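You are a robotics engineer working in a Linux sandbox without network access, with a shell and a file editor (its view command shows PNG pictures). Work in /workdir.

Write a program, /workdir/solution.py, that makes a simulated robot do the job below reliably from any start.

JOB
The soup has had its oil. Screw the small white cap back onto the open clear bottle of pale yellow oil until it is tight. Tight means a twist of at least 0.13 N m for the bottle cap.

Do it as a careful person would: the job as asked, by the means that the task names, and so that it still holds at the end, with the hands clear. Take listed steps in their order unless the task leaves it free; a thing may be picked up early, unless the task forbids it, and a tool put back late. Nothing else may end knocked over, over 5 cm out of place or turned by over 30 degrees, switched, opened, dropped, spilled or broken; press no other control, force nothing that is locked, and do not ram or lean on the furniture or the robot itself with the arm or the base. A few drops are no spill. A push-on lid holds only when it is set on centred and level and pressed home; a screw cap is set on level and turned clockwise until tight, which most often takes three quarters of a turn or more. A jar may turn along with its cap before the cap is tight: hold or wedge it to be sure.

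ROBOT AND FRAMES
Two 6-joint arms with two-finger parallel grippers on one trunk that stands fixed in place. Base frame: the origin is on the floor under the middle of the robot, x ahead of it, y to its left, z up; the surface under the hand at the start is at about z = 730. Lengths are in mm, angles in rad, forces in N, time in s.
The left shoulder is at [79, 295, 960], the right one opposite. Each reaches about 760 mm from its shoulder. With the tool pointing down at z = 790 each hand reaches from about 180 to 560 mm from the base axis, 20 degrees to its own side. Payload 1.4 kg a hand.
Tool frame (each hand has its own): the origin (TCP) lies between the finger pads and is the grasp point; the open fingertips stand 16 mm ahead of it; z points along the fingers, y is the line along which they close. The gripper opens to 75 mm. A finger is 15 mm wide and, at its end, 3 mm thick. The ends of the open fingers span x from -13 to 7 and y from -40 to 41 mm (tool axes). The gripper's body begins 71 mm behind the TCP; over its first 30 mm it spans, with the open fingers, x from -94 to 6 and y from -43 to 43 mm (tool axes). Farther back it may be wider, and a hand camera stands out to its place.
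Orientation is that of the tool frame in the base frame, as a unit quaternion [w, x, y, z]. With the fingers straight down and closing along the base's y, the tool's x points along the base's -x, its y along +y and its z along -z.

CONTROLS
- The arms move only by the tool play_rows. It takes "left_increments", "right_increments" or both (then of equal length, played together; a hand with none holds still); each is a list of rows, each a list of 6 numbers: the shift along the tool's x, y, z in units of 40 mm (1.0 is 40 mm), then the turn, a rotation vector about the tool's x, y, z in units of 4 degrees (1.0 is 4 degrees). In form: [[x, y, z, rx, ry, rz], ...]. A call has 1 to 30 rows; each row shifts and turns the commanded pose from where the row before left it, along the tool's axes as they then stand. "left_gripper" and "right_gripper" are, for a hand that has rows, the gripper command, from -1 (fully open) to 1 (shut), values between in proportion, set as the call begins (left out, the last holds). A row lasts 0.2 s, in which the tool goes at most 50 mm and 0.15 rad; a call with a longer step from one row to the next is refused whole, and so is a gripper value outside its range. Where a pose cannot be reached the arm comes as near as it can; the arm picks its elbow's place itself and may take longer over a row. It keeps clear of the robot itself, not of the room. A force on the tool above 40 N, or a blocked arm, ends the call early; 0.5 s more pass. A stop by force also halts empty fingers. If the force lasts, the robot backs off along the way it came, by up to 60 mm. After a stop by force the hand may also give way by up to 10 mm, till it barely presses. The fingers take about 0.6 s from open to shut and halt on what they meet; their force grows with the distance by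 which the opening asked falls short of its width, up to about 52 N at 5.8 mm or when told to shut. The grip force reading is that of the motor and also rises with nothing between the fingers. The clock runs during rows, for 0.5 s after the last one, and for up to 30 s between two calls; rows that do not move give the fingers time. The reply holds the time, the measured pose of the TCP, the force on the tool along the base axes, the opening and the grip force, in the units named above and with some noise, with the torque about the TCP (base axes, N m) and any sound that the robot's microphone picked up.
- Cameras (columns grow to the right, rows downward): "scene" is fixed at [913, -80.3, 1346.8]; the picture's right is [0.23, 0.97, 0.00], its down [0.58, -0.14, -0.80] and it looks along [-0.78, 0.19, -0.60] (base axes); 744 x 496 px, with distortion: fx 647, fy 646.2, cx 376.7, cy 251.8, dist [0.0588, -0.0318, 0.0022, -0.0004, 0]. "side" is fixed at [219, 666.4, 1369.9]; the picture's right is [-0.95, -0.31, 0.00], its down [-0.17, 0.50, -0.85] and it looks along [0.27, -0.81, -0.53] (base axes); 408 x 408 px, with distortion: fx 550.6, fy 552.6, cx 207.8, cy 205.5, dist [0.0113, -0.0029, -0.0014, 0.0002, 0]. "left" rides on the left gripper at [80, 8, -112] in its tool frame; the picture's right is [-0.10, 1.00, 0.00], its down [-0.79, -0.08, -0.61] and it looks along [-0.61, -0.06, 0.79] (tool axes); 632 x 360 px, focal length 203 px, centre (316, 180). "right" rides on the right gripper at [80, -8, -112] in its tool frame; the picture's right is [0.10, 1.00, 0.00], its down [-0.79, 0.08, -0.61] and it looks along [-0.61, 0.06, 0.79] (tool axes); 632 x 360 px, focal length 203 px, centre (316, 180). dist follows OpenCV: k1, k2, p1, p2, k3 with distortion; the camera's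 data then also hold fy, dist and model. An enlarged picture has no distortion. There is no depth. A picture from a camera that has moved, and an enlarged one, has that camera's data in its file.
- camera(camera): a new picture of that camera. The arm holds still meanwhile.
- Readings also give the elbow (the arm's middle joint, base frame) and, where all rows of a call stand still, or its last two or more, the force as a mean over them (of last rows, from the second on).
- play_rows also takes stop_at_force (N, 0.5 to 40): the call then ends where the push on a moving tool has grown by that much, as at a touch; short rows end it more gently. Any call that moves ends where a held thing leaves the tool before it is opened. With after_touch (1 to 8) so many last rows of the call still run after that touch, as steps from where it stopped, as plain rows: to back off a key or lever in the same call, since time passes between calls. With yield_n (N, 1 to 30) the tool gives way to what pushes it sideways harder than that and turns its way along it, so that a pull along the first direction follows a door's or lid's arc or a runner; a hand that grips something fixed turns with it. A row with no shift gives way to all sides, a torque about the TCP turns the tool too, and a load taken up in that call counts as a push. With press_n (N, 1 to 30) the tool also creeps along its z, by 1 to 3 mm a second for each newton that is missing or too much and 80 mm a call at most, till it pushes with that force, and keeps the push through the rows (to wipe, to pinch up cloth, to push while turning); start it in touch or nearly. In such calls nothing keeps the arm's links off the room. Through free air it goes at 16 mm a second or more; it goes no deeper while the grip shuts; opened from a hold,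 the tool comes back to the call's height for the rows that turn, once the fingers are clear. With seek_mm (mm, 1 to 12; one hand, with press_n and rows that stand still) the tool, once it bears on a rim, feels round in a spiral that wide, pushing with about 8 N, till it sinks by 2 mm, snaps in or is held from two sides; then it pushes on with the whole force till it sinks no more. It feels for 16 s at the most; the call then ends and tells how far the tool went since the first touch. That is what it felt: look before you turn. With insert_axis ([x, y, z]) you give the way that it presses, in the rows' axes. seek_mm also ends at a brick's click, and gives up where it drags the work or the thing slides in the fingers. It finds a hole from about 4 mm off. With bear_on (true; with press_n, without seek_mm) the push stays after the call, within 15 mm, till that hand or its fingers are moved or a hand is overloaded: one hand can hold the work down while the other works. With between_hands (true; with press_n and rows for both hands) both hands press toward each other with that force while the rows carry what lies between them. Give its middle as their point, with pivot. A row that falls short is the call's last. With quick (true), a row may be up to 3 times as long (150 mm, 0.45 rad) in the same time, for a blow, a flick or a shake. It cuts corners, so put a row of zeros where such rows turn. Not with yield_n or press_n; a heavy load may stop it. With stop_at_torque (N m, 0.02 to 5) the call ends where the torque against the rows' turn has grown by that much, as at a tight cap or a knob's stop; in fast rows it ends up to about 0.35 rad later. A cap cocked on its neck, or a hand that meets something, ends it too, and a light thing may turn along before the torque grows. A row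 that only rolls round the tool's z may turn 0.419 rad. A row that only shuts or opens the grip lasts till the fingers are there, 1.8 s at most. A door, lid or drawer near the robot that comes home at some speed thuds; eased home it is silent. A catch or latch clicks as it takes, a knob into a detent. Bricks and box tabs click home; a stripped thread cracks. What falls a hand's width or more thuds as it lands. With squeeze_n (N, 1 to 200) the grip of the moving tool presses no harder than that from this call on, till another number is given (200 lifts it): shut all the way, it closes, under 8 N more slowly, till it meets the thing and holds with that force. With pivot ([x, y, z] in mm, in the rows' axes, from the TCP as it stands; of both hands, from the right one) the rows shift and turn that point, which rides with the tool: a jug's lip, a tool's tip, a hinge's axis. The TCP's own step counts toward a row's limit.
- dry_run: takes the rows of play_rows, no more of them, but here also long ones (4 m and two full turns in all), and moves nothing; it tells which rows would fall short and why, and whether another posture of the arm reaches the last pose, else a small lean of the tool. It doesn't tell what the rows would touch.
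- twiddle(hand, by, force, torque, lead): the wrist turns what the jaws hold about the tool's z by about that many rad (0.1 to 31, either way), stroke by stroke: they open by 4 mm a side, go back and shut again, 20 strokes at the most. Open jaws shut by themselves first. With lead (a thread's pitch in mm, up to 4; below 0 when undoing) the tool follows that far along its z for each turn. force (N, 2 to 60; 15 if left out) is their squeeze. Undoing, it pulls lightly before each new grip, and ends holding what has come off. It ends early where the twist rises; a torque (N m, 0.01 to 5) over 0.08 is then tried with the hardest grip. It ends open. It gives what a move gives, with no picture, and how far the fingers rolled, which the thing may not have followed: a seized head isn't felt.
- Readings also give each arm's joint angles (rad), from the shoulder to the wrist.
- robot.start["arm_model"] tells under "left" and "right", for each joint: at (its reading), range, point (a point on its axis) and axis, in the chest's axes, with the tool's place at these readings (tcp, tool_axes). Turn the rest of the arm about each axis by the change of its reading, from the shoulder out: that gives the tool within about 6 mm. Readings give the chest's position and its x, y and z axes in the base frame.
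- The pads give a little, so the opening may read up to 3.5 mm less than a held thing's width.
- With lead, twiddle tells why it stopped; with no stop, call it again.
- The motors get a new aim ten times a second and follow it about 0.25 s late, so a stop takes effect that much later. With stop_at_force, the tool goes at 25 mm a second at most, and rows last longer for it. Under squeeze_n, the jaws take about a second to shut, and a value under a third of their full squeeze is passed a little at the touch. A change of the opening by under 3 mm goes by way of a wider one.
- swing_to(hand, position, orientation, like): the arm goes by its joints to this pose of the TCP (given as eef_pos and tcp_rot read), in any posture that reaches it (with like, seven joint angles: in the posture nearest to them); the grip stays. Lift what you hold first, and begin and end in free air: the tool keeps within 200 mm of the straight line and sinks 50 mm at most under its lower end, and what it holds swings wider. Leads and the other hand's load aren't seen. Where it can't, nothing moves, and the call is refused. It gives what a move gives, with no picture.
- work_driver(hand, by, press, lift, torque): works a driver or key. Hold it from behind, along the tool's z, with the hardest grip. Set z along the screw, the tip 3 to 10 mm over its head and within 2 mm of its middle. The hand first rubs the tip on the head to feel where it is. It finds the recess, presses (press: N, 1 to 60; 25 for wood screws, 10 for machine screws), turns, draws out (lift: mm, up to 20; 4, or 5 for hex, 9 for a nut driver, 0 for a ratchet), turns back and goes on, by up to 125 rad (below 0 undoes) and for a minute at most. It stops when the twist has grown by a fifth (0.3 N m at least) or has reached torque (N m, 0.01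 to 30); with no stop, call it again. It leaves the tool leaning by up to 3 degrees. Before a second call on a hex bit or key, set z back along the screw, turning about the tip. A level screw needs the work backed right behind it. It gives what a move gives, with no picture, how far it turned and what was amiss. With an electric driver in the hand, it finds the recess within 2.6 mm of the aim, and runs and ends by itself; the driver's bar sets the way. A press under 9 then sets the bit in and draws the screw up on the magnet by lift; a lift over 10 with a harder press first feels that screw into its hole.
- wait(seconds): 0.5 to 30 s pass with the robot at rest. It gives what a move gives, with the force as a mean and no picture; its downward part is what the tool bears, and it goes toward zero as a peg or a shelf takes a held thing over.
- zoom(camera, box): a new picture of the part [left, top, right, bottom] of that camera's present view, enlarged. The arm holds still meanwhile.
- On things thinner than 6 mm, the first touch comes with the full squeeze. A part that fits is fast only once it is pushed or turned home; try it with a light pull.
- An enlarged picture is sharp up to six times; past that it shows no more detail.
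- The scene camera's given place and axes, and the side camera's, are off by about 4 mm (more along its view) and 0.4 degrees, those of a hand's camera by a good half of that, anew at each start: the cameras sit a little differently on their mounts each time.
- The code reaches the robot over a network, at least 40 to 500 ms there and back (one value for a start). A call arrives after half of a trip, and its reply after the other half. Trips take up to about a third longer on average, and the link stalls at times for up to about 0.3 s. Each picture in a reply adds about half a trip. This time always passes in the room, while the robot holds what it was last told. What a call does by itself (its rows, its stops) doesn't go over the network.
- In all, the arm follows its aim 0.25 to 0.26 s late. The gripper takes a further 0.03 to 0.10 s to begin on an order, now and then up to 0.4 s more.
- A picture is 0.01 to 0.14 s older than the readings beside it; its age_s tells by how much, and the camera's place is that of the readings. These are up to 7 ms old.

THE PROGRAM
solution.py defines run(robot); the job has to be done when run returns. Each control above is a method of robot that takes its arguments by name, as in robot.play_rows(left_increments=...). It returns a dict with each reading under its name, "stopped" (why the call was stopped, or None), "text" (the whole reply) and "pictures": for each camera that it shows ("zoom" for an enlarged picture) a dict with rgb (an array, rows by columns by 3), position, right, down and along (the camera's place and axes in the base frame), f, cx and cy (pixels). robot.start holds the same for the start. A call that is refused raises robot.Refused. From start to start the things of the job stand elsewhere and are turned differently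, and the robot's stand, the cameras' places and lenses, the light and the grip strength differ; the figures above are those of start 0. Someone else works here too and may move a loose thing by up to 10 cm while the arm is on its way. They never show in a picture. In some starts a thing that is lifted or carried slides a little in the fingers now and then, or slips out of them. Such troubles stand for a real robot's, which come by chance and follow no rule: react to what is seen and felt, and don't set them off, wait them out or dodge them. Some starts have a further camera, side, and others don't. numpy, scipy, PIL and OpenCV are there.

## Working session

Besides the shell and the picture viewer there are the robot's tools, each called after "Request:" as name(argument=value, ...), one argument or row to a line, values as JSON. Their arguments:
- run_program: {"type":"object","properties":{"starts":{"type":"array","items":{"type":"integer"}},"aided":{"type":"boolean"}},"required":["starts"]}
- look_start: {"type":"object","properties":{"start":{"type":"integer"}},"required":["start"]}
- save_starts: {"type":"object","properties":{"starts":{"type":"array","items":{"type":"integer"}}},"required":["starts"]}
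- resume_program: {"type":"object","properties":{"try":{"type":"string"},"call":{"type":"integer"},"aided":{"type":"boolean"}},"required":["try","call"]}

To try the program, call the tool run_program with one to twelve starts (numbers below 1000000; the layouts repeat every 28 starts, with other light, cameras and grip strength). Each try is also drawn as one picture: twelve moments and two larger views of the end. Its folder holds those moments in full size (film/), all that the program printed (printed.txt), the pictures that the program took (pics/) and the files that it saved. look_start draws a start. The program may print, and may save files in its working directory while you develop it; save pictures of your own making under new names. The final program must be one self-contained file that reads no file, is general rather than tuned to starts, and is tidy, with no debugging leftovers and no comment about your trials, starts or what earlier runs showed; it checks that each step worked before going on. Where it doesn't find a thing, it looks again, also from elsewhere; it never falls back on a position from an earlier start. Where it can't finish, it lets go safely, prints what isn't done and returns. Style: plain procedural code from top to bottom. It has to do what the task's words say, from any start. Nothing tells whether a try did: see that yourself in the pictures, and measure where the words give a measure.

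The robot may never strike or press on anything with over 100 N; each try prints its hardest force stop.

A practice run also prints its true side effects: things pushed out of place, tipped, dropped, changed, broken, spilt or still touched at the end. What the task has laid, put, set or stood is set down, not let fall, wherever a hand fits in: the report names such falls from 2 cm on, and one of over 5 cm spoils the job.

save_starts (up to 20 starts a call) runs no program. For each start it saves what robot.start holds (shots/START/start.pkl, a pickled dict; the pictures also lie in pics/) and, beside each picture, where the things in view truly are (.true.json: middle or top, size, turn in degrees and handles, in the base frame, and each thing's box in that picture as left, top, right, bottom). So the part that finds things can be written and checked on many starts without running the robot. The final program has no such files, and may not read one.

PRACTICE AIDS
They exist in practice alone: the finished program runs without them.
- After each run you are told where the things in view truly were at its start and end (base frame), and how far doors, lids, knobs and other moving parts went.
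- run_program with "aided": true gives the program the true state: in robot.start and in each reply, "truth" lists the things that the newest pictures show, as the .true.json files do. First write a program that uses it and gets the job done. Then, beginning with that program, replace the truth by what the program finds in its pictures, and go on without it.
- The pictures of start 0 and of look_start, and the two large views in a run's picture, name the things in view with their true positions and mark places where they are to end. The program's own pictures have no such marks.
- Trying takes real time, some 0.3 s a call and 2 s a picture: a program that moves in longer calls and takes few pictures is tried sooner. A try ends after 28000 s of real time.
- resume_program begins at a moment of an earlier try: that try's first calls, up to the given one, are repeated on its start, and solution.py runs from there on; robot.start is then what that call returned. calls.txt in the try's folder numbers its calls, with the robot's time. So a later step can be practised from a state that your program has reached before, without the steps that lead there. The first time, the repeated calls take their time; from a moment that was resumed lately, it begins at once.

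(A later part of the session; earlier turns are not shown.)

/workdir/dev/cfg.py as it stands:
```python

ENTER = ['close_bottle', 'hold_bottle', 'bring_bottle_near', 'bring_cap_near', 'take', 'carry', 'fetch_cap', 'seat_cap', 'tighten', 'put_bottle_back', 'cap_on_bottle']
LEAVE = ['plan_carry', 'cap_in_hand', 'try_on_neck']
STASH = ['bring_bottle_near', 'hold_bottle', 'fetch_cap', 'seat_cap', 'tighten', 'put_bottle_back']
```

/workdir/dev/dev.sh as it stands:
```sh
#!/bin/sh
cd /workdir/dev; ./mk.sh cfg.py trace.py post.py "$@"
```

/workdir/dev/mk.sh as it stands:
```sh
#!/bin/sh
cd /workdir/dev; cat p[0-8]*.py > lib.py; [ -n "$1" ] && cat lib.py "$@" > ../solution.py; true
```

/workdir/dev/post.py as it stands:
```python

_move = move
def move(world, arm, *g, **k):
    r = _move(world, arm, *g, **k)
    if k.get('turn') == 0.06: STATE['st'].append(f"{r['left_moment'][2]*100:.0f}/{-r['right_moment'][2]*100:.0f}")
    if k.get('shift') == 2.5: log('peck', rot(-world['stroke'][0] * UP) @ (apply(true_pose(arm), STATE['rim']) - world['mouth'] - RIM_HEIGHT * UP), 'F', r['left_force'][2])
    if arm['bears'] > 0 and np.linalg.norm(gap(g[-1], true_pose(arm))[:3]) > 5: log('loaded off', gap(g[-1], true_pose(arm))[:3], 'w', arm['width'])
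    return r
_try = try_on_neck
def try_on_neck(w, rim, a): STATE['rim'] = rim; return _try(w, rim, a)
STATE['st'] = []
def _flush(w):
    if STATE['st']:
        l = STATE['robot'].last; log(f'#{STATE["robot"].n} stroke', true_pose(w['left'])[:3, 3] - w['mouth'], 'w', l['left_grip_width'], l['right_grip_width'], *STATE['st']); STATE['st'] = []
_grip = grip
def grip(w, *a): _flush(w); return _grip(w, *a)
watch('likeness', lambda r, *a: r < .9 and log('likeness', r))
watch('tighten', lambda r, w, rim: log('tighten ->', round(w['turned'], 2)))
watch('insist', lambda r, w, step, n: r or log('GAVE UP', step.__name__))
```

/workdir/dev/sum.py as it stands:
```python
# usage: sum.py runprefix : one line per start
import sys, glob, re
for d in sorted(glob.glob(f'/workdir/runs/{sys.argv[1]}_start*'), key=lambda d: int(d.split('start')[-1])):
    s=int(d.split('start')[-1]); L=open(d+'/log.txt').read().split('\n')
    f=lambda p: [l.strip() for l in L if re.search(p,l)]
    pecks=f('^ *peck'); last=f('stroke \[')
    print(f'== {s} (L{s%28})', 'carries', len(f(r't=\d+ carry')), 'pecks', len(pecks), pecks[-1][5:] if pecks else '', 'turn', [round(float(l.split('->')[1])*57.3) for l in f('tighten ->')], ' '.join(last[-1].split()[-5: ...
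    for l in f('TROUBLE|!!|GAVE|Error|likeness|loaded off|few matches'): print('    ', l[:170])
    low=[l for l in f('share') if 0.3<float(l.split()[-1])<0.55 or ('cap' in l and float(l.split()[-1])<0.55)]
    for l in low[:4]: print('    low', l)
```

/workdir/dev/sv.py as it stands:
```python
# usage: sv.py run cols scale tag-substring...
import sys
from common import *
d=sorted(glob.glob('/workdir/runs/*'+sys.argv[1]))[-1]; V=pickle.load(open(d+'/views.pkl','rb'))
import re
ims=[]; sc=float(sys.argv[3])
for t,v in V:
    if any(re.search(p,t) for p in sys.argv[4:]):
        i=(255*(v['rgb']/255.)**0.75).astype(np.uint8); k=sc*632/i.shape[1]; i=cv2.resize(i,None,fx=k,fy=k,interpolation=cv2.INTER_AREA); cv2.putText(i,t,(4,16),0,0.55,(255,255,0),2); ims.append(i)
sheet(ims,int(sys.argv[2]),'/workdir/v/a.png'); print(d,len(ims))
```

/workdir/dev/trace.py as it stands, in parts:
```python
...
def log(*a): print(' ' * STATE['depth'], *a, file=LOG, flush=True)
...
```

Request:
run_program(
  starts=[371216,349908,184132,550539,164590,211828,228493,122822,697748,80014,230995,669451],
)

```text
start 371216: the program ran to its end; ended at 224 s after 120 calls; force stops 0; side effects: none; picture: runs/049_start371216/film.png
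truly, at the start (base frame, mm): almond oil bottle middle [371.0, 105.0, 802.0], turned -148.0 degrees; onion piece middle [443.0, 224.0, 823.0], turned 135.0 degrees; marrow piece middle [460.0, 259.0, 825.0], turned 135.0 degrees; cabbage piece middle [445.0, 199.0, 825.0], turned 135.0 degrees; pumpkin piece middle [472.0, 243.0, 822.0], turned 135.0 degrees; onion piece middle [466.0, 211.0, 823.0], turned 135.0 degrees; green pepper piece middle [454.0, 168.0, 824.0], turned 135.0 degrees; cabbage piece middle [472.0, 189.0, 825.0], turned 135.0 degrees; bottle cap middle [354.0, 410.0, 738.0], turned 135.0 degrees; tomato piece middle [489.0, 220.0, 822.0], turned 135.0 degrees; marrow piece middle [509.0, 267.0, 824.0], turned 135.0 degrees; marrow piece middle [492.0, 195.0, 825.0], turned 135.0 degrees; marrow piece middle [476.0, 161.0, 823.0], turned 135.0 degrees; marrow piece middle [518.0, 249.0, 823.0], turned 135.0 degrees; marrow piece middle [461.0, 120.0, 825.0], turned 135.0 degrees; tomato piece middle [480.0, 134.0, 821.0], turned 135.0 degrees
truly, at the end (base frame, mm): almond oil bottle middle [369.0, 106.0, 802.0], turned -147.0 degrees; bottle cap middle [369.0, 106.0, 870.0], turned -71.0 degrees; marrow piece middle [460.0, 259.0, 825.0], turned 135.0 degrees; marrow piece middle [461.0, 120.0, 825.0], turned 135.0 degrees; onion piece middle [443.0, 224.0, 823.0], turned 135.0 degrees; pumpkin piece middle [472.0, 243.0, 822.0], turned 135.0 degrees; green pepper piece middle [454.0, 168.0, 824.0], turned 135.0 degrees; cabbage piece middle [445.0, 199.0, 825.0], turned 135.0 degrees; tomato piece middle [480.0, 134.0, 821.0], turned 135.0 degrees; onion piece middle [466.0, 211.0, 823.0], turned 135.0 degrees; marrow piece middle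 [476.0, 161.0, 823.0], turned 135.0 degrees; marrow piece middle [509.0, 267.0, 824.0], turned 135.0 degrees; bottle cap middle [536.0, 33.0, 867.0], turned 132.0 degrees; cabbage piece middle [472.0, 189.0, 825.0], turned 135.0 degrees; tomato piece middle [489.0, 220.0, 822.0], turned 135.0 degrees; marrow piece middle [516.0, 118.0, 824.0], turned 135.0 degrees
The cap is on and tight: 0.42 N m after 278 degrees.

start 349908: the program ran to its end; ended at 263 s after 119 calls; force stops 0; side effects: none; picture: runs/049_start349908/film.png
truly, at the start (base frame, mm): almond oil bottle middle [371.0, 105.0, 802.0], turned -148.0 degrees; onion piece middle [443.0, 224.0, 823.0], turned 135.0 degrees; marrow piece middle [460.0, 259.0, 825.0], turned 135.0 degrees; cabbage piece middle [445.0, 199.0, 825.0], turned 135.0 degrees; pumpkin piece middle [472.0, 243.0, 822.0], turned 135.0 degrees; bottle cap middle [354.0, 410.0, 738.0], turned 135.0 degrees; onion piece middle [466.0, 211.0, 823.0], turned 135.0 degrees; green pepper piece middle [454.0, 168.0, 824.0], turned 135.0 degrees; cabbage piece middle [472.0, 189.0, 825.0], turned 135.0 degrees; tomato piece middle [489.0, 220.0, 822.0], turned 135.0 degrees; marrow piece middle [509.0, 267.0, 824.0], turned 135.0 degrees; green pepper piece middle [483.0, 181.0, 825.0], turned 135.0 degrees; marrow piece middle [492.0, 195.0, 825.0], turned 135.0 degrees; marrow piece middle [476.0, 161.0, 823.0], turned 135.0 degrees; marrow piece middle [518.0, 249.0, 823.0], turned 135.0 degrees; marrow piece middle [461.0, 120.0, 825.0], turned 135.0 degrees
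truly, at the end (base frame, mm): almond oil bottle middle [374.0, 107.0, 802.0], turned -140.0 degrees; bottle cap middle [374.0, 107.0, 870.0], turned -82.0 degrees; marrow piece middle [461.0, 120.0, 825.0], turned 135.0 degrees; marrow piece middle [460.0, 259.0, 825.0], turned 135.0 degrees; onion piece middle [443.0, 224.0, 823.0], turned 135.0 degrees; green pepper piece middle [454.0, 168.0, 824.0], turned 135.0 degrees; pumpkin piece middle [472.0, 243.0, 822.0], turned 135.0 degrees; tomato piece middle [480.0, 134.0, 821.0], turned 135.0 degrees; cabbage piece middle [445.0, 199.0, 825.0], turned 135.0 degrees; marrow piece middle [476.0, 161.0, 823.0], turned 135.0 degrees; bottle cap middle [536.0, 33.0, 867.0], turned 132.0 degrees; onion piece middle [466.0, 211.0, 823.0], turned 135.0 degrees; cabbage piece middle [472.0, 189.0, 825.0], turned 135.0 degrees; marrow piece middle [509.0, 267.0, 824.0], turned 135.0 degrees; green pepper piece middle [483.0, 181.0, 825.0], turned 135.0 degrees; marrow piece middle [516.0, 118.0, 824.0], turned 135.0 degrees
The cap is on and tight: 0.36 N m after 278 degrees.

start 184132: the program ran to its end; ended at 279 s after 146 calls; force stops 0; side effects: none; picture: runs/049_start184132/film.png
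truly, at the start (base frame, mm): almond oil bottle middle [431.0, 77.0, 802.0], turned -74.0 degrees; salt shaker middle [410.0, 370.0, 774.0], turned 100.0 degrees; green pepper piece middle [489.0, -152.0, 824.0], turned 90.0 degrees; tomato piece middle [484.0, -195.0, 821.0], turned 90.0 degrees; marrow piece middle [500.0, -173.0, 823.0], turned 90.0 degrees; cabbage piece middle [518.0, -150.0, 825.0], turned 90.0 degrees; bottle cap middle [452.0, -306.0, 867.0], turned 87.0 degrees; pepper shaker middle [400.0, 450.0, 774.0], turned 70.0 degrees; marrow piece middle [498.0, -231.0, 824.0], turned 90.0 degrees; tomato piece middle [528.0, -193.0, 820.0], turned 90.0 degrees; tomato piece middle [551.0, -140.0, 822.0], turned 90.0 degrees; pumpkin piece middle [556.0, -112.0, 822.0], turned 90.0 degrees; onion piece middle [526.0, -228.0, 823.0], turned 90.0 degrees; olive oil bottle middle [452.0, -306.0, 804.0], turned 87.0 degrees; glass serving bowl middle [543.0, -172.0, 786.0], turned 90.0 degrees; tomato piece middle [567.0, -197.0, 824.0], turned 90.0 degrees
truly, at the end (base frame, mm): almond oil bottle middle [431.0, 76.0, 802.0], turned -73.0 degrees; bottle cap middle [431.0, 76.0, 870.0], turned -125.0 degrees; salt shaker middle [410.0, 370.0, 774.0], turned 100.0 degrees; pepper shaker middle [400.0, 450.0, 774.0], turned 70.0 degrees; marrow piece middle [558.0, -92.0, 825.0], turned 90.0 degrees; pumpkin piece middle [556.0, -112.0, 822.0], turned 90.0 degrees; green pepper piece middle [489.0, -152.0, 824.0], turned 90.0 degrees; cabbage piece middle [518.0, -150.0, 825.0], turned 90.0 degrees; tomato piece middle [551.0, -140.0, 822.0], turned 90.0 degrees; marrow piece middle [500.0, -173.0, 823.0], turned 90.0 degrees; marrow piece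 middle [598.0, -121.0, 824.0], turned 90.0 degrees; marrow piece middle [593.0, -140.0, 823.0], turned 90.0 degrees; tomato piece middle [484.0, -195.0, 821.0], turned 90.0 degrees; soup bowl middle [565.0, 425.0, 758.0], turned 160.0 degrees; tomato piece middle [528.0, -193.0, 820.0], turned 90.0 degrees; tomato piece middle [586.0, -172.0, 821.0], turned 90.0 degrees
The cap is on and tight: 0.35 N m after 278 degrees.

start 550539: the program ran to its end; ended at 315 s after 161 calls; force stops 0; side effects: none; picture: runs/049_start550539/film.png
truly, at the start (base frame, mm): almond oil bottle middle [379.0, -23.0, 802.0], turned -97.0 degrees; marrow piece middle [461.0, -191.0, 825.0], turned 90.0 degrees; bottle cap middle [453.0, -305.0, 867.0], turned 87.0 degrees; green pepper piece middle [489.0, -152.0, 824.0], turned 90.0 degrees; tomato piece middle [484.0, -194.0, 821.0], turned 90.0 degrees; marrow piece middle [500.0, -173.0, 823.0], turned 90.0 degrees; cabbage piece middle [505.0, -124.0, 825.0], turned 90.0 degrees; marrow piece middle [498.0, -231.0, 824.0], turned 90.0 degrees; cabbage piece middle [518.0, -150.0, 825.0], turned 90.0 degrees; green pepper piece middle [520.0, -164.0, 825.0], turned 90.0 degrees; onion piece middle [521.0, -105.0, 823.0], turned 90.0 degrees; onion piece middle [528.0, -130.0, 823.0], turned 90.0 degrees; tomato piece middle [528.0, -192.0, 820.0], turned 90.0 degrees; marrow piece middle [536.0, -160.0, 825.0], turned 90.0 degrees; marrow piece middle [516.0, -251.0, 825.0], turned 90.0 degrees; onion piece middle [526.0, -228.0, 823.0], turned 90.0 degrees
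truly, at the end (base frame, mm): almond oil bottle middle [379.0, -23.0, 802.0], turned -109.0 degrees; bottle cap middle [379.0, -23.0, 870.0], turned -133.0 degrees; salt shaker middle [410.0, 370.0, 774.0], turned 100.0 degrees; cabbage piece middle [505.0, -124.0, 825.0], turned 90.0 degrees; onion piece middle [504.0, -136.0, 825.0], turned 90.0 degrees; onion piece middle [521.0, -105.0, 823.0], turned 90.0 degrees; green pepper piece middle [489.0, -152.0, 824.0], turned 90.0 degrees; marrow piece middle [461.0, -191.0, 825.0], turned 90.0 degrees; onion piece middle [528.0, -130.0, 823.0], turned 90.0 degrees; cabbage piece middle [518.0, -150.0, 825.0], turned 90.0 degrees; marrow piece middle [500.0, -173.0, 823.0], turned 90.0 degrees; marrow piece middle [558.0, -92.0, 825.0], turned 90.0 degrees; pepper shaker middle [400.0, 450.0, 774.0], turned 70.0 degrees; green pepper piece middle [520.0, -164.0, 825.0], turned 90.0 degrees; tomato piece middle [484.0, -194.0, 821.0], turned 90.0 degrees; pumpkin piece middle [556.0, -112.0, 822.0], turned 90.0 degrees
The cap is on and tight: 0.37 N m after 293 degrees.

start 164590: the program ran to its end; ended at 376 s after 179 calls; force stops 0; side effects: none; picture: runs/049_start164590/film.png
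truly, at the start (base frame, mm): almond oil bottle middle [474.0, 31.0, 802.0], turned 103.0 degrees; green pepper piece middle [489.0, -152.0, 824.0], turned 90.0 degrees; tomato piece middle [484.0, -194.0, 821.0], turned 90.0 degrees; onion piece middle [504.0, -136.0, 825.0], turned 90.0 degrees; cabbage piece middle [505.0, -124.0, 825.0], turned 90.0 degrees; marrow piece middle [500.0, -173.0, 823.0], turned 90.0 degrees; bottle cap middle [453.0, -305.0, 867.0], turned 87.0 degrees; cabbage piece middle [518.0, -150.0, 825.0], turned 90.0 degrees; onion piece middle [521.0, -105.0, 823.0], turned 90.0 degrees; onion piece middle [528.0, -130.0, 823.0], turned 90.0 degrees; tomato piece middle [528.0, -192.0, 820.0], turned 90.0 degrees; onion piece middle [526.0, -228.0, 823.0], turned 90.0 degrees; tomato piece middle [551.0, -140.0, 822.0], turned 90.0 degrees; pumpkin piece middle [556.0, -112.0, 822.0], turned 90.0 degrees; marrow piece middle [558.0, -92.0, 825.0], turned 90.0 degrees; olive oil bottle middle [453.0, -305.0, 804.0], turned 87.0 degrees
truly, at the end (base frame, mm): almond oil bottle middle [472.0, 34.0, 802.0], turned 104.0 degrees; bottle cap middle [453.0, -305.0, 867.0], turned 87.0 degrees; salt shaker middle [410.0, 370.0, 774.0], turned 100.0 degrees; olive oil bottle middle [453.0, -305.0, 804.0], turned 87.0 degrees; pepper shaker middle [400.0, 450.0, 774.0], turned 70.0 degrees; tomato piece middle [484.0, -194.0, 821.0], turned 90.0 degrees; onion piece middle [526.0, -228.0, 823.0], turned 90.0 degrees; marrow piece middle [500.0, -173.0, 823.0], turned 90.0 degrees; marrow piece middle [550.0, -246.0, 822.0], turned 90.0 degrees; green pepper piece middle [489.0, -152.0, 824.0], turned 90.0 degrees; tomato piece middle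 [528.0, -192.0, 820.0], turned 90.0 degrees; cabbage piece middle [518.0, -150.0, 825.0], turned 90.0 degrees; bottle cap middle [472.0, 34.0, 870.0], turned -109.0 degrees; onion piece middle [504.0, -136.0, 825.0], turned 90.0 degrees; tomato piece middle [567.0, -197.0, 824.0], turned 90.0 degrees; marrow piece middle [588.0, -239.0, 823.0], turned 90.0 degrees
The cap is on and tight: 0.32 N m after 278 degrees.

start 211828: the program ran to its end; ended at 318 s after 150 calls; force stops 0; side effects: none; picture: runs/049_start211828/film.png
truly, at the start (base frame, mm): almond oil bottle middle [334.0, 5.0, 802.0], turned -162.0 degrees; cabbage piece middle [455.0, -174.0, 825.0], turned 90.0 degrees; green pepper piece middle [439.0, -202.0, 824.0], turned 90.0 degrees; marrow piece middle [411.0, -241.0, 825.0], turned 90.0 degrees; onion piece middle [471.0, -155.0, 823.0], turned 90.0 degrees; cabbage piece middle [468.0, -200.0, 825.0], turned 90.0 degrees; onion piece middle [478.0, -180.0, 823.0], turned 90.0 degrees; marrow piece middle [450.0, -223.0, 823.0], turned 90.0 degrees; tomato piece middle [434.0, -245.0, 821.0], turned 90.0 degrees; marrow piece middle [508.0, -142.0, 825.0], turned 90.0 degrees; marrow piece middle [486.0, -210.0, 825.0], turned 90.0 degrees; pumpkin piece middle [506.0, -162.0, 822.0], turned 90.0 degrees; tomato piece middle [501.0, -190.0, 822.0], turned 90.0 degrees; tomato piece middle [478.0, -243.0, 820.0], turned 90.0 degrees; marrow piece middle [448.0, -281.0, 824.0], turned 90.0 degrees; salt shaker middle [360.0, 320.0, 774.0], turned 100.0 degrees
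truly, at the end (base frame, mm): almond oil bottle middle [336.0, 13.0, 802.0], turned 176.0 degrees; bottle cap middle [336.0, 13.0, 870.0], turned -88.0 degrees; salt shaker middle [360.0, 320.0, 774.0], turned 100.0 degrees; pepper shaker middle [350.0, 400.0, 774.0], turned 70.0 degrees; onion piece middle [471.0, -155.0, 823.0], turned 90.0 degrees; cabbage piece middle [455.0, -174.0, 825.0], turned 90.0 degrees; marrow piece middle [508.0, -142.0, 825.0], turned 90.0 degrees; green pepper piece middle [439.0, -202.0, 824.0], turned 90.0 degrees; soup bowl middle [515.0, 375.0, 758.0], turned 160.0 degrees; onion piece middle [478.0, -180.0, 823.0], turned 90.0 degrees; cabbage piece middle [468.0, -200.0, 825.0], turned 90.0 degrees; pumpkin piece middle [506.0, -162.0, 822.0], turned 90.0 degrees; marrow piece middle [411.0, -241.0, 825.0], turned 90.0 degrees; marrow piece middle [450.0, -223.0, 823.0], turned 90.0 degrees; tomato piece middle [501.0, -190.0, 822.0], turned 90.0 degrees; marrow piece middle [486.0, -210.0, 825.0], turned 90.0 degrees
The cap is on and tight: 0.32 N m after 292 degrees.

start 228493: the program ran to its end; ended at 258 s after 133 calls; force stops 0; side effects: none; picture: runs/049_start228493/film.png
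truly, at the start (base frame, mm): almond oil bottle middle [451.0, 98.0, 802.0], turned -149.0 degrees; marrow piece middle [461.0, -191.0, 825.0], turned 90.0 degrees; salt shaker middle [410.0, 370.0, 774.0], turned 100.0 degrees; green pepper piece middle [489.0, -152.0, 824.0], turned 90.0 degrees; cabbage piece middle [505.0, -124.0, 825.0], turned 90.0 degrees; tomato piece middle [484.0, -194.0, 821.0], turned 90.0 degrees; marrow piece middle [500.0, -173.0, 823.0], turned 90.0 degrees; green pepper piece middle [477.0, -222.0, 825.0], turned 90.0 degrees; onion piece middle [521.0, -105.0, 823.0], turned 90.0 degrees; cabbage piece middle [518.0, -150.0, 825.0], turned 90.0 degrees; onion piece middle [528.0, -130.0, 823.0], turned 90.0 degrees; green pepper piece middle [520.0, -164.0, 825.0], turned 90.0 degrees; bottle cap middle [453.0, -305.0, 867.0], turned 87.0 degrees; marrow piece middle [498.0, -231.0, 824.0], turned 90.0 degrees; pepper shaker middle [400.0, 450.0, 774.0], turned 70.0 degrees; marrow piece middle [536.0, -160.0, 825.0], turned 90.0 degrees
truly, at the end (base frame, mm): almond oil bottle middle [452.0, 98.0, 802.0], turned -146.0 degrees; bottle cap middle [452.0, 98.0, 870.0], turned -106.0 degrees; salt shaker middle [410.0, 370.0, 774.0], turned 100.0 degrees; pepper shaker middle [400.0, 450.0, 774.0], turned 70.0 degrees; onion piece middle [521.0, -105.0, 823.0], turned 90.0 degrees; marrow piece middle [558.0, -92.0, 825.0], turned 90.0 degrees; cabbage piece middle [505.0, -124.0, 825.0], turned 90.0 degrees; pumpkin piece middle [556.0, -112.0, 822.0], turned 90.0 degrees; onion piece middle [528.0, -130.0, 823.0], turned 90.0 degrees; green pepper piece middle [489.0, -152.0, 824.0], turned 90.0 degrees; cabbage piece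 middle [518.0, -150.0, 825.0], turned 90.0 degrees; tomato piece middle [551.0, -140.0, 822.0], turned 90.0 degrees; marrow piece middle [599.0, -121.0, 824.0], turned 90.0 degrees; green pepper piece middle [520.0, -164.0, 825.0], turned 90.0 degrees; marrow piece middle [536.0, -160.0, 825.0], turned 90.0 degrees; green pepper piece middle [578.0, -144.0, 825.0], turned 90.0 degrees
The cap is on and tight: 0.49 N m after 277 degrees.

start 122822: the program ran to its end; ended at 270 s after 130 calls; force stops 0; side effects: none; picture: runs/049_start122822/film.png
truly, at the start (base frame, mm): almond oil bottle middle [394.0, 61.0, 802.0], turned -158.0 degrees; marrow piece middle [461.0, -141.0, 825.0], turned 90.0 degrees; green pepper piece middle [489.0, -102.0, 824.0], turned 90.0 degrees; cabbage piece middle [505.0, -74.0, 825.0], turned 90.0 degrees; tomato piece middle [484.0, -144.0, 821.0], turned 90.0 degrees; marrow piece middle [500.0, -123.0, 823.0], turned 90.0 degrees; salt shaker middle [410.0, 420.0, 774.0], turned 100.0 degrees; cabbage piece middle [518.0, -100.0, 825.0], turned 90.0 degrees; onion piece middle [521.0, -55.0, 823.0], turned 90.0 degrees; bottle cap middle [453.0, -255.0, 867.0], turned 87.0 degrees; green pepper piece middle [520.0, -114.0, 825.0], turned 90.0 degrees; onion piece middle [528.0, -80.0, 823.0], turned 90.0 degrees; marrow piece middle [498.0, -181.0, 824.0], turned 90.0 degrees; marrow piece middle [536.0, -110.0, 825.0], turned 90.0 degrees; tomato piece middle [528.0, -142.0, 820.0], turned 90.0 degrees; tomato piece middle [551.0, -90.0, 822.0], turned 90.0 degrees
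truly, at the end (base frame, mm): almond oil bottle middle [396.0, 59.0, 802.0], turned -158.0 degrees; bottle cap middle [396.0, 59.0, 870.0], turned -85.0 degrees; cabbage piece middle [505.0, -74.0, 825.0], turned 90.0 degrees; onion piece middle [521.0, -55.0, 823.0], turned 90.0 degrees; green pepper piece middle [489.0, -102.0, 824.0], turned 90.0 degrees; salt shaker middle [410.0, 420.0, 774.0], turned 100.0 degrees; marrow piece middle [558.0, -42.0, 825.0], turned 90.0 degrees; onion piece middle [528.0, -80.0, 823.0], turned 90.0 degrees; cabbage piece middle [518.0, -100.0, 825.0], turned 90.0 degrees; pumpkin piece middle [556.0, -62.0, 822.0], turned 90.0 degrees; marrow piece middle [461.0, -141.0, 825.0], turned 90.0 degrees; marrow piece middle [500.0, -123.0, 823.0], turned 90.0 degrees; green pepper piece middle [520.0, -114.0, 825.0], turned 90.0 degrees; tomato piece middle [551.0, -90.0, 822.0], turned 90.0 degrees; marrow piece middle [536.0, -110.0, 825.0], turned 90.0 degrees; tomato piece middle [484.0, -144.0, 821.0], turned 90.0 degrees
The cap is on and tight: 0.35 N m after 278 degrees.

start 697748: the program ran to its end; ended at 571 s after 208 calls; force stops 0; side effects: none; picture: runs/049_start697748/film.png
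truly, at the start (base frame, mm): almond oil bottle middle [355.0, -12.0, 802.0], turned -74.0 degrees; marrow piece middle [461.0, -141.0, 825.0], turned 90.0 degrees; green pepper piece middle [489.0, -102.0, 824.0], turned 90.0 degrees; bottle cap middle [452.0, -256.0, 867.0], turned 87.0 degrees; tomato piece middle [484.0, -145.0, 821.0], turned 90.0 degrees; marrow piece middle [500.0, -123.0, 823.0], turned 90.0 degrees; cabbage piece middle [505.0, -74.0, 825.0], turned 90.0 degrees; cabbage piece middle [518.0, -100.0, 825.0], turned 90.0 degrees; marrow piece middle [498.0, -181.0, 824.0], turned 90.0 degrees; onion piece middle [521.0, -55.0, 823.0], turned 90.0 degrees; onion piece middle [528.0, -80.0, 823.0], turned 90.0 degrees; tomato piece middle [528.0, -143.0, 820.0], turned 90.0 degrees; marrow piece middle [536.0, -110.0, 825.0], turned 90.0 degrees; olive oil bottle middle [452.0, -256.0, 804.0], turned 87.0 degrees; marrow piece middle [516.0, -201.0, 825.0], turned 90.0 degrees; onion piece middle [526.0, -178.0, 823.0], turned 90.0 degrees
truly, at the end (base frame, mm): almond oil bottle middle [355.0, -13.0, 802.0], turned -74.0 degrees; bottle cap middle [355.0, -13.0, 870.0], turned -88.0 degrees; green pepper piece middle [489.0, -102.0, 824.0], turned 90.0 degrees; cabbage piece middle [505.0, -74.0, 825.0], turned 90.0 degrees; marrow piece middle [461.0, -141.0, 825.0], turned 90.0 degrees; onion piece middle [521.0, -55.0, 823.0], turned 90.0 degrees; marrow piece middle [500.0, -123.0, 823.0], turned 90.0 degrees; cabbage piece middle [518.0, -100.0, 825.0], turned 90.0 degrees; tomato piece middle [484.0, -145.0, 821.0], turned 90.0 degrees; onion piece middle [528.0, -80.0, 823.0], turned 90.0 degrees; green pepper piece middle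 [520.0, -114.0, 825.0], turned 90.0 degrees; salt shaker middle [410.0, 420.0, 774.0], turned 100.0 degrees; green pepper piece middle [477.0, -172.0, 825.0], turned 90.0 degrees; marrow piece middle [536.0, -110.0, 825.0], turned 90.0 degrees; marrow piece middle [558.0, -42.0, 825.0], turned 90.0 degrees; pumpkin piece middle [556.0, -62.0, 822.0], turned 90.0 degrees
Trouble: the cap is not where it was
Trouble: the left hand missed the cap
Trouble: the cap is not where it was
Trouble: the cap is not between the fingers
Trouble: the cap is not between the fingers
Not done: the cap is not tight on the bottle.

start 80014: the program ran to its end; ended at 306 s after 160 calls; force stops 0; side effects: none; picture: runs/049_start80014/film.png
truly, at the start (base frame, mm): almond oil bottle middle [389.0, -31.0, 802.0], turned 10.0 degrees; marrow piece middle [461.0, -141.0, 825.0], turned 90.0 degrees; bottle cap middle [453.0, -255.0, 867.0], turned 87.0 degrees; tomato piece middle [484.0, -144.0, 821.0], turned 90.0 degrees; green pepper piece middle [489.0, -102.0, 824.0], turned 90.0 degrees; marrow piece middle [500.0, -123.0, 823.0], turned 90.0 degrees; marrow piece middle [498.0, -181.0, 824.0], turned 90.0 degrees; cabbage piece middle [505.0, -74.0, 825.0], turned 90.0 degrees; cabbage piece middle [518.0, -100.0, 825.0], turned 90.0 degrees; green pepper piece middle [520.0, -114.0, 825.0], turned 90.0 degrees; olive oil bottle middle [453.0, -255.0, 804.0], turned 87.0 degrees; marrow piece middle [516.0, -201.0, 825.0], turned 90.0 degrees; tomato piece middle [528.0, -142.0, 820.0], turned 90.0 degrees; onion piece middle [528.0, -80.0, 823.0], turned 90.0 degrees; onion piece middle [526.0, -178.0, 823.0], turned 90.0 degrees; onion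 piece middle [521.0, -55.0, 823.0], turned 90.0 degrees
truly, at the end (base frame, mm): almond oil bottle middle [387.0, -29.0, 802.0], turned 10.0 degrees; bottle cap middle [387.0, -29.0, 870.0], turned -90.0 degrees; green pepper piece middle [489.0, -102.0, 824.0], turned 90.0 degrees; cabbage piece middle [505.0, -74.0, 825.0], turned 90.0 degrees; marrow piece middle [461.0, -141.0, 825.0], turned 90.0 degrees; onion piece middle [521.0, -55.0, 823.0], turned 90.0 degrees; cabbage piece middle [518.0, -100.0, 825.0], turned 90.0 degrees; marrow piece middle [500.0, -123.0, 823.0], turned 90.0 degrees; tomato piece middle [484.0, -144.0, 821.0], turned 90.0 degrees; onion piece middle [528.0, -80.0, 823.0], turned 90.0 degrees; green pepper piece middle [520.0, -114.0, 825.0], turned 90.0 degrees; green pepper piece middle [477.0, -172.0, 825.0], turned 90.0 degrees; marrow piece middle [536.0, -110.0, 825.0], turned 90.0 degrees; marrow piece middle [558.0, -42.0, 825.0], turned 90.0 degrees; salt shaker middle [410.0, 420.0, 774.0], turned 100.0 degrees; pumpkin piece middle [556.0, -62.0, 822.0], turned 90.0 degrees
The cap is on and tight: 0.37 N m after 281 degrees.

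start 230995: the program ran to its end; ended at 460 s after 217 calls; force stops 0; side effects: none; picture: runs/049_start230995/film.png
truly, at the start (base frame, mm): almond oil bottle middle [478.0, 30.0, 802.0], turned 7.0 degrees; marrow piece middle [411.0, -191.0, 825.0], turned 90.0 degrees; green pepper piece middle [439.0, -152.0, 824.0], turned 90.0 degrees; cabbage piece middle [455.0, -124.0, 825.0], turned 90.0 degrees; onion piece middle [471.0, -105.0, 823.0], turned 90.0 degrees; marrow piece middle [450.0, -173.0, 823.0], turned 90.0 degrees; tomato piece middle [434.0, -194.0, 821.0], turned 90.0 degrees; cabbage piece middle [468.0, -150.0, 825.0], turned 90.0 degrees; onion piece middle [478.0, -130.0, 823.0], turned 90.0 degrees; green pepper piece middle [470.0, -164.0, 825.0], turned 90.0 degrees; marrow piece middle [486.0, -160.0, 825.0], turned 90.0 degrees; marrow piece middle [508.0, -92.0, 825.0], turned 90.0 degrees; pumpkin piece middle [506.0, -112.0, 822.0], turned 90.0 degrees; marrow piece middle [448.0, -231.0, 824.0], turned 90.0 degrees; tomato piece middle [501.0, -140.0, 822.0], turned 90.0 degrees; tomato piece middle [478.0, -192.0, 820.0], turned 90.0 degrees
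truly, at the end (base frame, mm): almond oil bottle middle [473.0, 32.0, 802.0], turned 2.0 degrees; bottle cap middle [403.0, -305.0, 867.0], turned 87.0 degrees; olive oil bottle middle [403.0, -305.0, 804.0], turned 87.0 degrees; salt shaker middle [360.0, 370.0, 774.0], turned 100.0 degrees; marrow piece middle [466.0, -251.0, 825.0], turned 90.0 degrees; marrow piece middle [448.0, -231.0, 824.0], turned 90.0 degrees; marrow piece middle [411.0, -191.0, 825.0], turned 90.0 degrees; tomato piece middle [434.0, -194.0, 821.0], turned 90.0 degrees; pepper shaker middle [350.0, 450.0, 774.0], turned 70.0 degrees; onion piece middle [476.0, -228.0, 823.0], turned 90.0 degrees; marrow piece middle [500.0, -246.0, 822.0], turned 90.0 degrees; cabbage piece middle [505.0, -228.0, 826.0], turned 90.0 degrees; marrow piece middle [450.0, -173.0, 823.0], turned 90.0 degrees; cabbage piece middle [506.0, -221.0, 826.0], turned 90.0 degrees; tomato piece middle [478.0, -192.0, 820.0], turned 90.0 degrees; green pepper piece middle [439.0, -152.0, 824.0], turned 90.0 degrees
Trouble: the bottle is not where it was
The cap is on and tight: 0.36 N m after 278 degrees.

start 669451: the program ran to its end; ended at 259 s after 129 calls; force stops 0; side effects: none; picture: runs/049_start669451/film.png
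truly, at the start (base frame, mm): almond oil bottle middle [404.0, 75.0, 802.0], turned -128.0 degrees; marrow piece middle [461.0, -191.0, 825.0], turned 90.0 degrees; green pepper piece middle [489.0, -152.0, 824.0], turned 90.0 degrees; cabbage piece middle [505.0, -124.0, 825.0], turned 90.0 degrees; tomato piece middle [484.0, -194.0, 821.0], turned 90.0 degrees; salt shaker middle [410.0, 370.0, 774.0], turned 100.0 degrees; green pepper piece middle [477.0, -222.0, 825.0], turned 90.0 degrees; marrow piece middle [500.0, -173.0, 823.0], turned 90.0 degrees; cabbage piece middle [518.0, -150.0, 825.0], turned 90.0 degrees; onion piece middle [521.0, -105.0, 823.0], turned 90.0 degrees; bottle cap middle [453.0, -305.0, 867.0], turned 87.0 degrees; green pepper piece middle [520.0, -164.0, 825.0], turned 90.0 degrees; onion piece middle [528.0, -130.0, 823.0], turned 90.0 degrees; marrow piece middle [498.0, -231.0, 824.0], turned 90.0 degrees; marrow piece middle [536.0, -160.0, 825.0], turned 90.0 degrees; tomato piece middle [528.0, -192.0, 820.0], turned 90.0 degrees
truly, at the end (base frame, mm): almond oil bottle middle [404.0, 75.0, 802.0], turned -128.0 degrees; bottle cap middle [404.0, 75.0, 870.0], turned -83.0 degrees; salt shaker middle [410.0, 370.0, 774.0], turned 100.0 degrees; pepper shaker middle [400.0, 450.0, 774.0], turned 70.0 degrees; onion piece middle [521.0, -105.0, 823.0], turned 90.0 degrees; cabbage piece middle [505.0, -124.0, 825.0], turned 90.0 degrees; marrow piece middle [558.0, -92.0, 825.0], turned 90.0 degrees; onion piece middle [528.0, -130.0, 823.0], turned 90.0 degrees; green pepper piece middle [489.0, -152.0, 824.0], turned 90.0 degrees; pumpkin piece middle [556.0, -112.0, 822.0], turned 90.0 degrees; cabbage piece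 middle [518.0, -150.0, 825.0], turned 90.0 degrees; tomato piece middle [551.0, -140.0, 822.0], turned 90.0 degrees; green pepper piece middle [520.0, -164.0, 825.0], turned 90.0 degrees; marrow piece middle [500.0, -173.0, 823.0], turned 90.0 degrees; marrow piece middle [461.0, -191.0, 825.0], turned 90.0 degrees; marrow piece middle [536.0, -160.0, 825.0], turned 90.0 degrees
The cap is on and tight: 0.45 N m after 276 degrees.
```

```bash
cd /workdir/dev; python3 sum.py 049 2>/dev/null | grep -v "loaded off" | cut -c1-130; cut -c1-170 ../runs/049_start697748/log.txt; python3 sv.py 049_start697748 4 0.5 '^[0-9]+cap'
```

```text
== 80014 (L18) carries 1 pecks 4 [  0.6   1.7 -14.7] F 4.8 turn [281] w 24.5 42.9 28/14 44/30 end 160 306.5 real 916
    low #13 mouth [395. -33. 875.] -> [-6.4  3.5  0. ] share 0.43
== 122822 (L14) carries 1 pecks 2 [ -0.2   0.2 -12.1] F 7.4 turn [278] 26/11 27/15 29/14 28/14 43/33 end 130 270.4 real 770
    low #65 cap [399.8  59.  930.6] -> [ 0.6 -0.5 -0.3] share 0.44
== 164590 (L6) carries 3 pecks 2 [ -0.2   0.4 -11.7] F 5.8 turn [278] 26/11 30/14 29/21 25/13 39/32 end 179 375.4 real 971
== 184132 (L4) carries 1 pecks 3 [  1.4   0.1 -12.1] F 3.7 turn [278] 24/15 28/10 29/17 26/15 41/29 end 146 279.2 real 839
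== 211828 (L8) carries 1 pecks 2 [ -0.9   0.8 -10.9] F 9.2 turn [292] 35.6 23/14 28/12 27/17 39/25 end 150 317.6 real 887
== 228493 (L13) carries 1 pecks 2 [  1.3  -0.1 -12.5] F 5.6 turn [277] 27/16 28/20 26/20 34/23 57/45 end 133 258.1 real 792
== 230995 (L23) carries 4 pecks 2 [ -0.2   0.5 -12.9] F 5.0 turn [278] 27/9 29/16 23/14 29/14 44/32 end 217 459.7 real 1198
     few matches side 0
     #53 TROUBLE in hold_bottle the bottle is not where it was
== 349908 (L20) carries 0 pecks 3 [  0.2   0.3 -10.6] F 7.0 turn [278] 20/15 27/16 27/16 25/16 42/33 end 119 263.3 real 1204
     few matches right 37
== 371216 (L20) carries 0 pecks 3 [ -0.7  -0.2 -10.9] F 6.9 turn [278] 24/9 29/17 29/11 26/11 50/30 end 120 224.2 real 726
== 550539 (L3) carries 1 pecks 3 [-1.8  0.4 -8.9] F 8.1 turn [293] 31/18 35/15 25/20 15/19 45/32 end 161 314.7 real 909
== 669451 (L27) carries 1 pecks 2 [  0.3   0.8 -12.4] F 4.6 turn [276] 24/13 27/19 26/14 31/18 51/39 end 129 259.1 real 778
== 697748 (L16) carries 1 pecks 2 [ -0.8   1.4 -14.4] F 4.0 turn [] 18/7 23/8 25/14 30/13 29/18 end 208 571.0 real 1359
     #18 TROUBLE in take the cap is not where it was
     #43 TROUBLE in take the left hand missed the cap
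     #63 TROUBLE in take the cap is not where it was
     #193 TROUBLE in tighten the cap is not between the fingers
     #202 TROUBLE in tighten the cap is not between the fingers
     GAVE UP g
    low #18 cap [587.6 140.2 744.8] -> [ 2.8 -2.3 -0.4] share 0.32
    low #37 cap [586.  139.6 744.8] -> [ 2.2 -0.1 -0.4] share 0.51
    low #63 cap [586.7 140.1 744.8] -> [ 3.4 -1.5 -0.5] share 0.33
    low #82 cap [586.6 140.  744.8] -> [ 0.8 -0.1  0. ] share 0.50
 #0 t=0 close_bottle 
  #10 cap [588.  140.  744.8] -> [-0.4  0.2  0.4] share 0.99
  #13 mouth [354. -12. 875.] -> [ 0.9  1.5 -0.4] share 0.97
  #13 t=45 bring_bottle_near 
  bring_bottle_near -> heading=70.0 stroke=[68.5 23.5]
  #13 t=45 bring_cap_near  heading=70.0 stroke=[68.5 23.5]
   plan_carry  _ cap [587.6 140.2 745.2] [500.  140.  745.2] -> (<h-17 t24> 18 20)
   #13 t=45 take  cap [587.6 140.2 745.2] <h-17 t24>
    #18 cap [587.6 140.2 744.8] -> [ 2.8 -2.3 -0.4] share 0.32
   #18 TROUBLE in take the cap is not where it was
 #19 t=81 close_bottle 
  #29 cap [588.  139.  744.8] -> [-2.   0.6  0.1] share 0.99
  #32 mouth [355. -11. 875.] -> [-0.3  2.4 -0.5] share 0.93
  #32 t=122 bring_bottle_near 
  bring_bottle_near -> heading=70.0 stroke=[68.7 23.7]
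  #32 t=122 bring_cap_near  heading=70.0 stroke=[68.7 23.7]
   plan_carry  _ cap [586.  139.6 744.9] [500.  140.  744.9] -> (<h-17 t24> 18 20)
   #32 t=122 take  cap [586.  139.6 744.9] <h-17 t24>
    #37 cap [586.  139.6 744.8] -> [ 2.2 -0.1 -0.4] share 0.51
    grip left 22 -> 21.1
   #43 TROUBLE in take the left hand missed the cap
 #45 t=169 close_bottle 
  #55 cap [588.  140.  744.8] -> [-1.3  0.1  0. ] share 0.96
  #58 mouth [355. -11. 875.] -> [ 0.2  2.5 -0.5] share 0.88
  #58 t=210 bring_bottle_near 
  bring_bottle_near -> heading=70.0 stroke=[68.7 23.7]
  #58 t=210 bring_cap_near  heading=70.0 stroke=[68.7 23.7]
   plan_carry  _ cap [586.7 140.1 744.8] [500.  140.  744.8] -> (<h-17 t24> 18 20)
   #58 t=210 take  cap [586.7 140.1 744.8] <h-17 t24>
    #63 cap [586.7 140.1 744.8] -> [ 3.4 -1.5 -0.5] share 0.33
   #63 TROUBLE in take the cap is not where it was
 #64 t=244 close_bottle 
  #74 cap [587.  139.  744.8] -> [-0.4  1.   0. ] share 1.00
  #77 mouth [355. -11. 875.] -> [-0.1  3.2 -0.6] share 0.86
  #77 t=285 bring_bottle_near 
  bring_bottle_near -> heading=70.0 stroke=[68.8 23.8]
  #77 t=285 bring_cap_near  heading=70.0 stroke=[68.8 23.8]
   plan_carry  _ cap [586.6 140.  744.8] [500.  140.  744.8] -> (<h-17 t24> 18 20)
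   #77 t=285 take  cap [586.6 140.  744.8] <h-17 t24>
    #82 cap [586.6 140.  744.8] -> [ 0.8 -0.1  0. ] share 0.50
    grip left 22 -> 23.0
   take -> [587.4 139.9 744.8]
   #88 t=326 carry  [495.1 140.6 748.9]<h-17 t24> 18
  #93 t=334 hold_bottle  heading=70.0 stroke=[68.8 23.8]
   #97 mouth [354.9  -7.8 875. ] -> [-1.2 -1.9 -1. ] share 0.88
   grip right 10 -> 43.1
   grip right 200 -> 42.6
   #116 mouth [353.7  -9.7 875. ] -> [ 0.2 -1.3 -0.7] share 0.78
  #116 t=382 fetch_cap 
   #116 t=382 take  cap [500.  140.  744.8] <h-20 t0>
    #121 cap [500.  140.  744.8] -> [ 1.4 -0.6 -0.4] share 0.93
    grip left 22 -> 23.9
   take -> [501.4 139.4 744.4]
  #125 t=411 seat_cap 
   #130 cap [353.   -9.7 927.1] -> [-1.  -1.  -0.2] share 0.54
   cap_in_hand  left [-1.7  0.   5.4] -> [-0.4  0.6  5.5]
   #131 mouth [353.9 -11.1 875. ] -> [ 0.4 -0.3 -1. ] share 0.76
   peck [ 0.1  0.1 -4.1] F 2.0
   peck [ -0.8   1.4 -14.4] F 4.0
   try_on_neck  [-0.4  0.6  5.5] 1.20 -> True
  seat_cap -> [352.7 -11.6 874.5]
  #136 t=437 tighten  [352.7 -11.6 874.5]
   #141 stroke [-2.8 -1.9  5.6] w 23.6 42.6 5/-3 6/-0 9/-1
   #148 stroke [-1.9 -1.6  2.8] w 24.6 42.6 12/1 8/-2 6/-3
   #155 stroke [-1.8 -1.7  2.9] w 24.0 42.6 9/-4 10/5 8/-8
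   #164 stroke [-0.9 -1.2  1.7] w 24.6 42.6 3/-0 9/5 5/-3 1/1 7/-0
   #175 stroke [-1.6 -1.4  3.9] w 24.1 42.6 3/-0 9/1 11/-2 6/-7 10/-1 4/-2
   #188 stroke [ 0.3 -0.8  2.3] w 24.4 42.6 11/-3 10/2 14/5 20/12 18/7 23/8 25/14 30/13 29/18
  #193 TROUBLE in tighten the cap is not between the fingers
 #195 t=540 close_bottle 
  #195 t=540 cap_on_bottle 
   #198 mouth [354.3 -11.4 875. ] -> [-3.7 -3.4  0. ] share 0.22
   #199 cap [354.3 -11.4 878. ] -> [ 0.5  1.9 -1.1] share 0.78
  cap_on_bottle -> [354.8  -9.5 878. ]
  #201 t=552 tighten  [354.8  -9.5 878. ]
  #202 TROUBLE in tighten the cap is not between the fingers
 GAVE UP g
 end 208 571.0 real 1359
/workdir/runs/049_start697748 11
```

View /workdir/v/a.png

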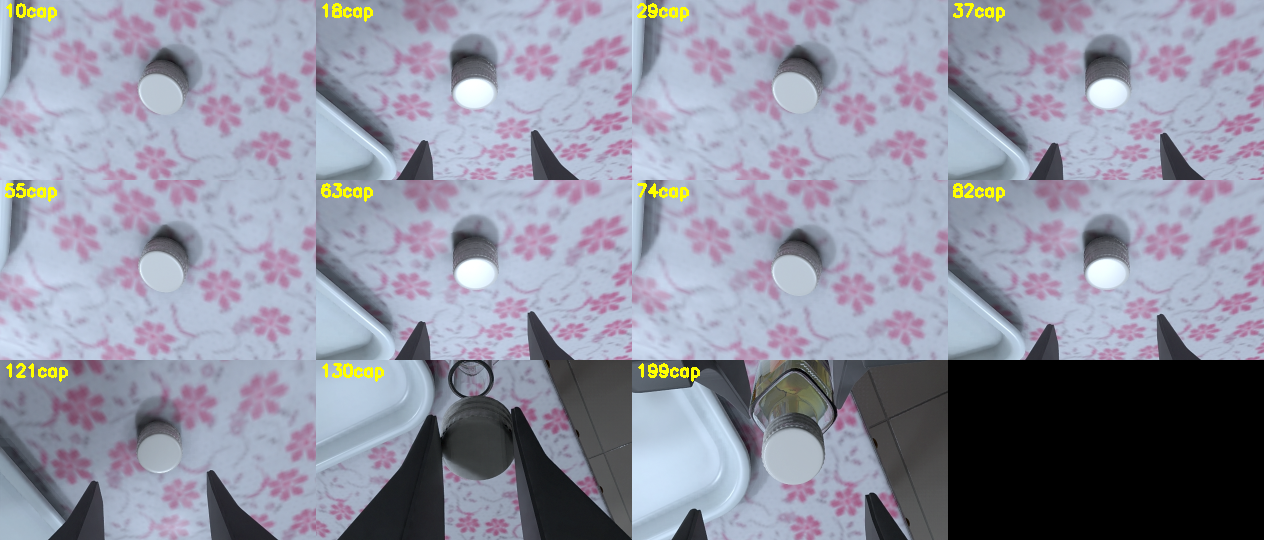

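```bash
cd /workdir/dev; sed -n '37,46p;189,203p' ../runs/049_start697748/calls.txt | tr '\n' ';'; echo; grep -h "grip left 22" ../runs/0[34]*/log.txt | awk '{print $NF}' | sort -n | uniq -c | tr '\n' ';'; cat > e21.py <<'E'

def job(robot):
    Z=[[0]*6]
    def show(tag,r): log(tag, r['t'], 'w', r['left_grip_width'], 'f', r['left_grip_force'], 'F', r['left_force'], r['left_eef_pos'])
    show('start',robot.start)
    for sq in (22,22,28,28,22):
        show('shut %d'%sq,robot.play_rows(left_increments=Z*4,left_gripper=1.0,squeeze_n=sq))
        for k in range(4): show('   ',robot.play_rows(left_increments=Z))
        show('open',robot.play_rows(left_increments=Z*4,left_gripper=1-2*(46 if sq==22 else 40)/75,squeeze_n=200))
E
./dev.sh e21.py
```

```text
37 153.7 s zoom;38 156.5 s play_rows;39 158.1 s play_rows;40 159.3 s play_rows;41 161.2 s play_rows;42 162.4 s play_rows;43 163.7 s play_rows;44 165.5 s play_rows;45 168.9 s play_rows;46 171.4 s play_rows;189 529.9 s play_rows;190 532.4 s play_rows;191 533.6 s play_rows;192 535.4 s play_rows;193 536.6 s play_rows;194 538.5 s play_rows;195 540.3 s play_rows;196 541.5 s play_rows;197 542.1 s camera;198 546.1 s zoom;199 547.0 s zoom;200 549.2 s play_rows;201 551.8 s play_rows;202 554.2 s play_rows;203 556.0 s play_rows;
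      1 21.1;      1 23.0;      1 23.9;      1 24.3;      6 24.4;      8 24.5;     23 24.6;     25 24.7;     25 24.8;     20 24.9;      9 25.0;      5 25.1;      1 25.2;      2 25.3;
```

Request:
resume_program(
  try="049_start697748",
  call=40,
)

```text
start 697748: the program ran to its end; ended at 205 s after 30 calls; force stops 0; side effects: none; picture: runs/050_start697748/film.png
truly, at the start (base frame, mm): almond oil bottle middle [355.0, -12.0, 802.0], turned -74.0 degrees; marrow piece middle [461.0, -141.0, 825.0], turned 90.0 degrees; green pepper piece middle [489.0, -102.0, 824.0], turned 90.0 degrees; bottle cap middle [452.0, -256.0, 867.0], turned 87.0 degrees; tomato piece middle [484.0, -145.0, 821.0], turned 90.0 degrees; marrow piece middle [500.0, -123.0, 823.0], turned 90.0 degrees; cabbage piece middle [505.0, -74.0, 825.0], turned 90.0 degrees; cabbage piece middle [518.0, -100.0, 825.0], turned 90.0 degrees; marrow piece middle [498.0, -181.0, 824.0], turned 90.0 degrees; onion piece middle [521.0, -55.0, 823.0], turned 90.0 degrees; onion piece middle [528.0, -80.0, 823.0], turned 90.0 degrees; tomato piece middle [528.0, -143.0, 820.0], turned 90.0 degrees; marrow piece middle [536.0, -110.0, 825.0], turned 90.0 degrees; olive oil bottle middle [452.0, -256.0, 804.0], turned 87.0 degrees; marrow piece middle [516.0, -201.0, 825.0], turned 90.0 degrees; onion piece middle [526.0, -178.0, 823.0], turned 90.0 degrees
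truly, at the end (base frame, mm): almond oil bottle middle [355.0, -12.0, 802.0], turned -74.0 degrees; bottle cap middle [590.0, 140.0, 738.0], turned 89.0 degrees; marrow piece middle [558.0, -42.0, 825.0], turned 90.0 degrees; bottle cap middle [452.0, -256.0, 867.0], turned 87.0 degrees; pumpkin piece middle [556.0, -62.0, 822.0], turned 90.0 degrees; onion piece middle [521.0, -55.0, 823.0], turned 90.0 degrees; marrow piece middle [598.0, -71.0, 824.0], turned 90.0 degrees; bread slice middle [677.0, -73.0, 759.0]; onion piece middle [528.0, -80.0, 823.0], turned 90.0 degrees; cabbage piece middle [505.0, -74.0, 825.0], turned 90.0 degrees; marrow piece middle [593.0, -90.0, 823.0], turned 90.0 degrees; tomato piece middle [551.0, -90.0, 822.0], turned 90.0 degrees; cabbage piece middle [518.0, -100.0, 825.0], turned 90.0 degrees; marrow piece middle [617.0, -107.0, 824.0], turned 90.0 degrees; olive oil bottle middle [452.0, -256.0, 804.0], turned 87.0 degrees; marrow piece middle [536.0, -110.0, 825.0], turned 90.0 degrees
```

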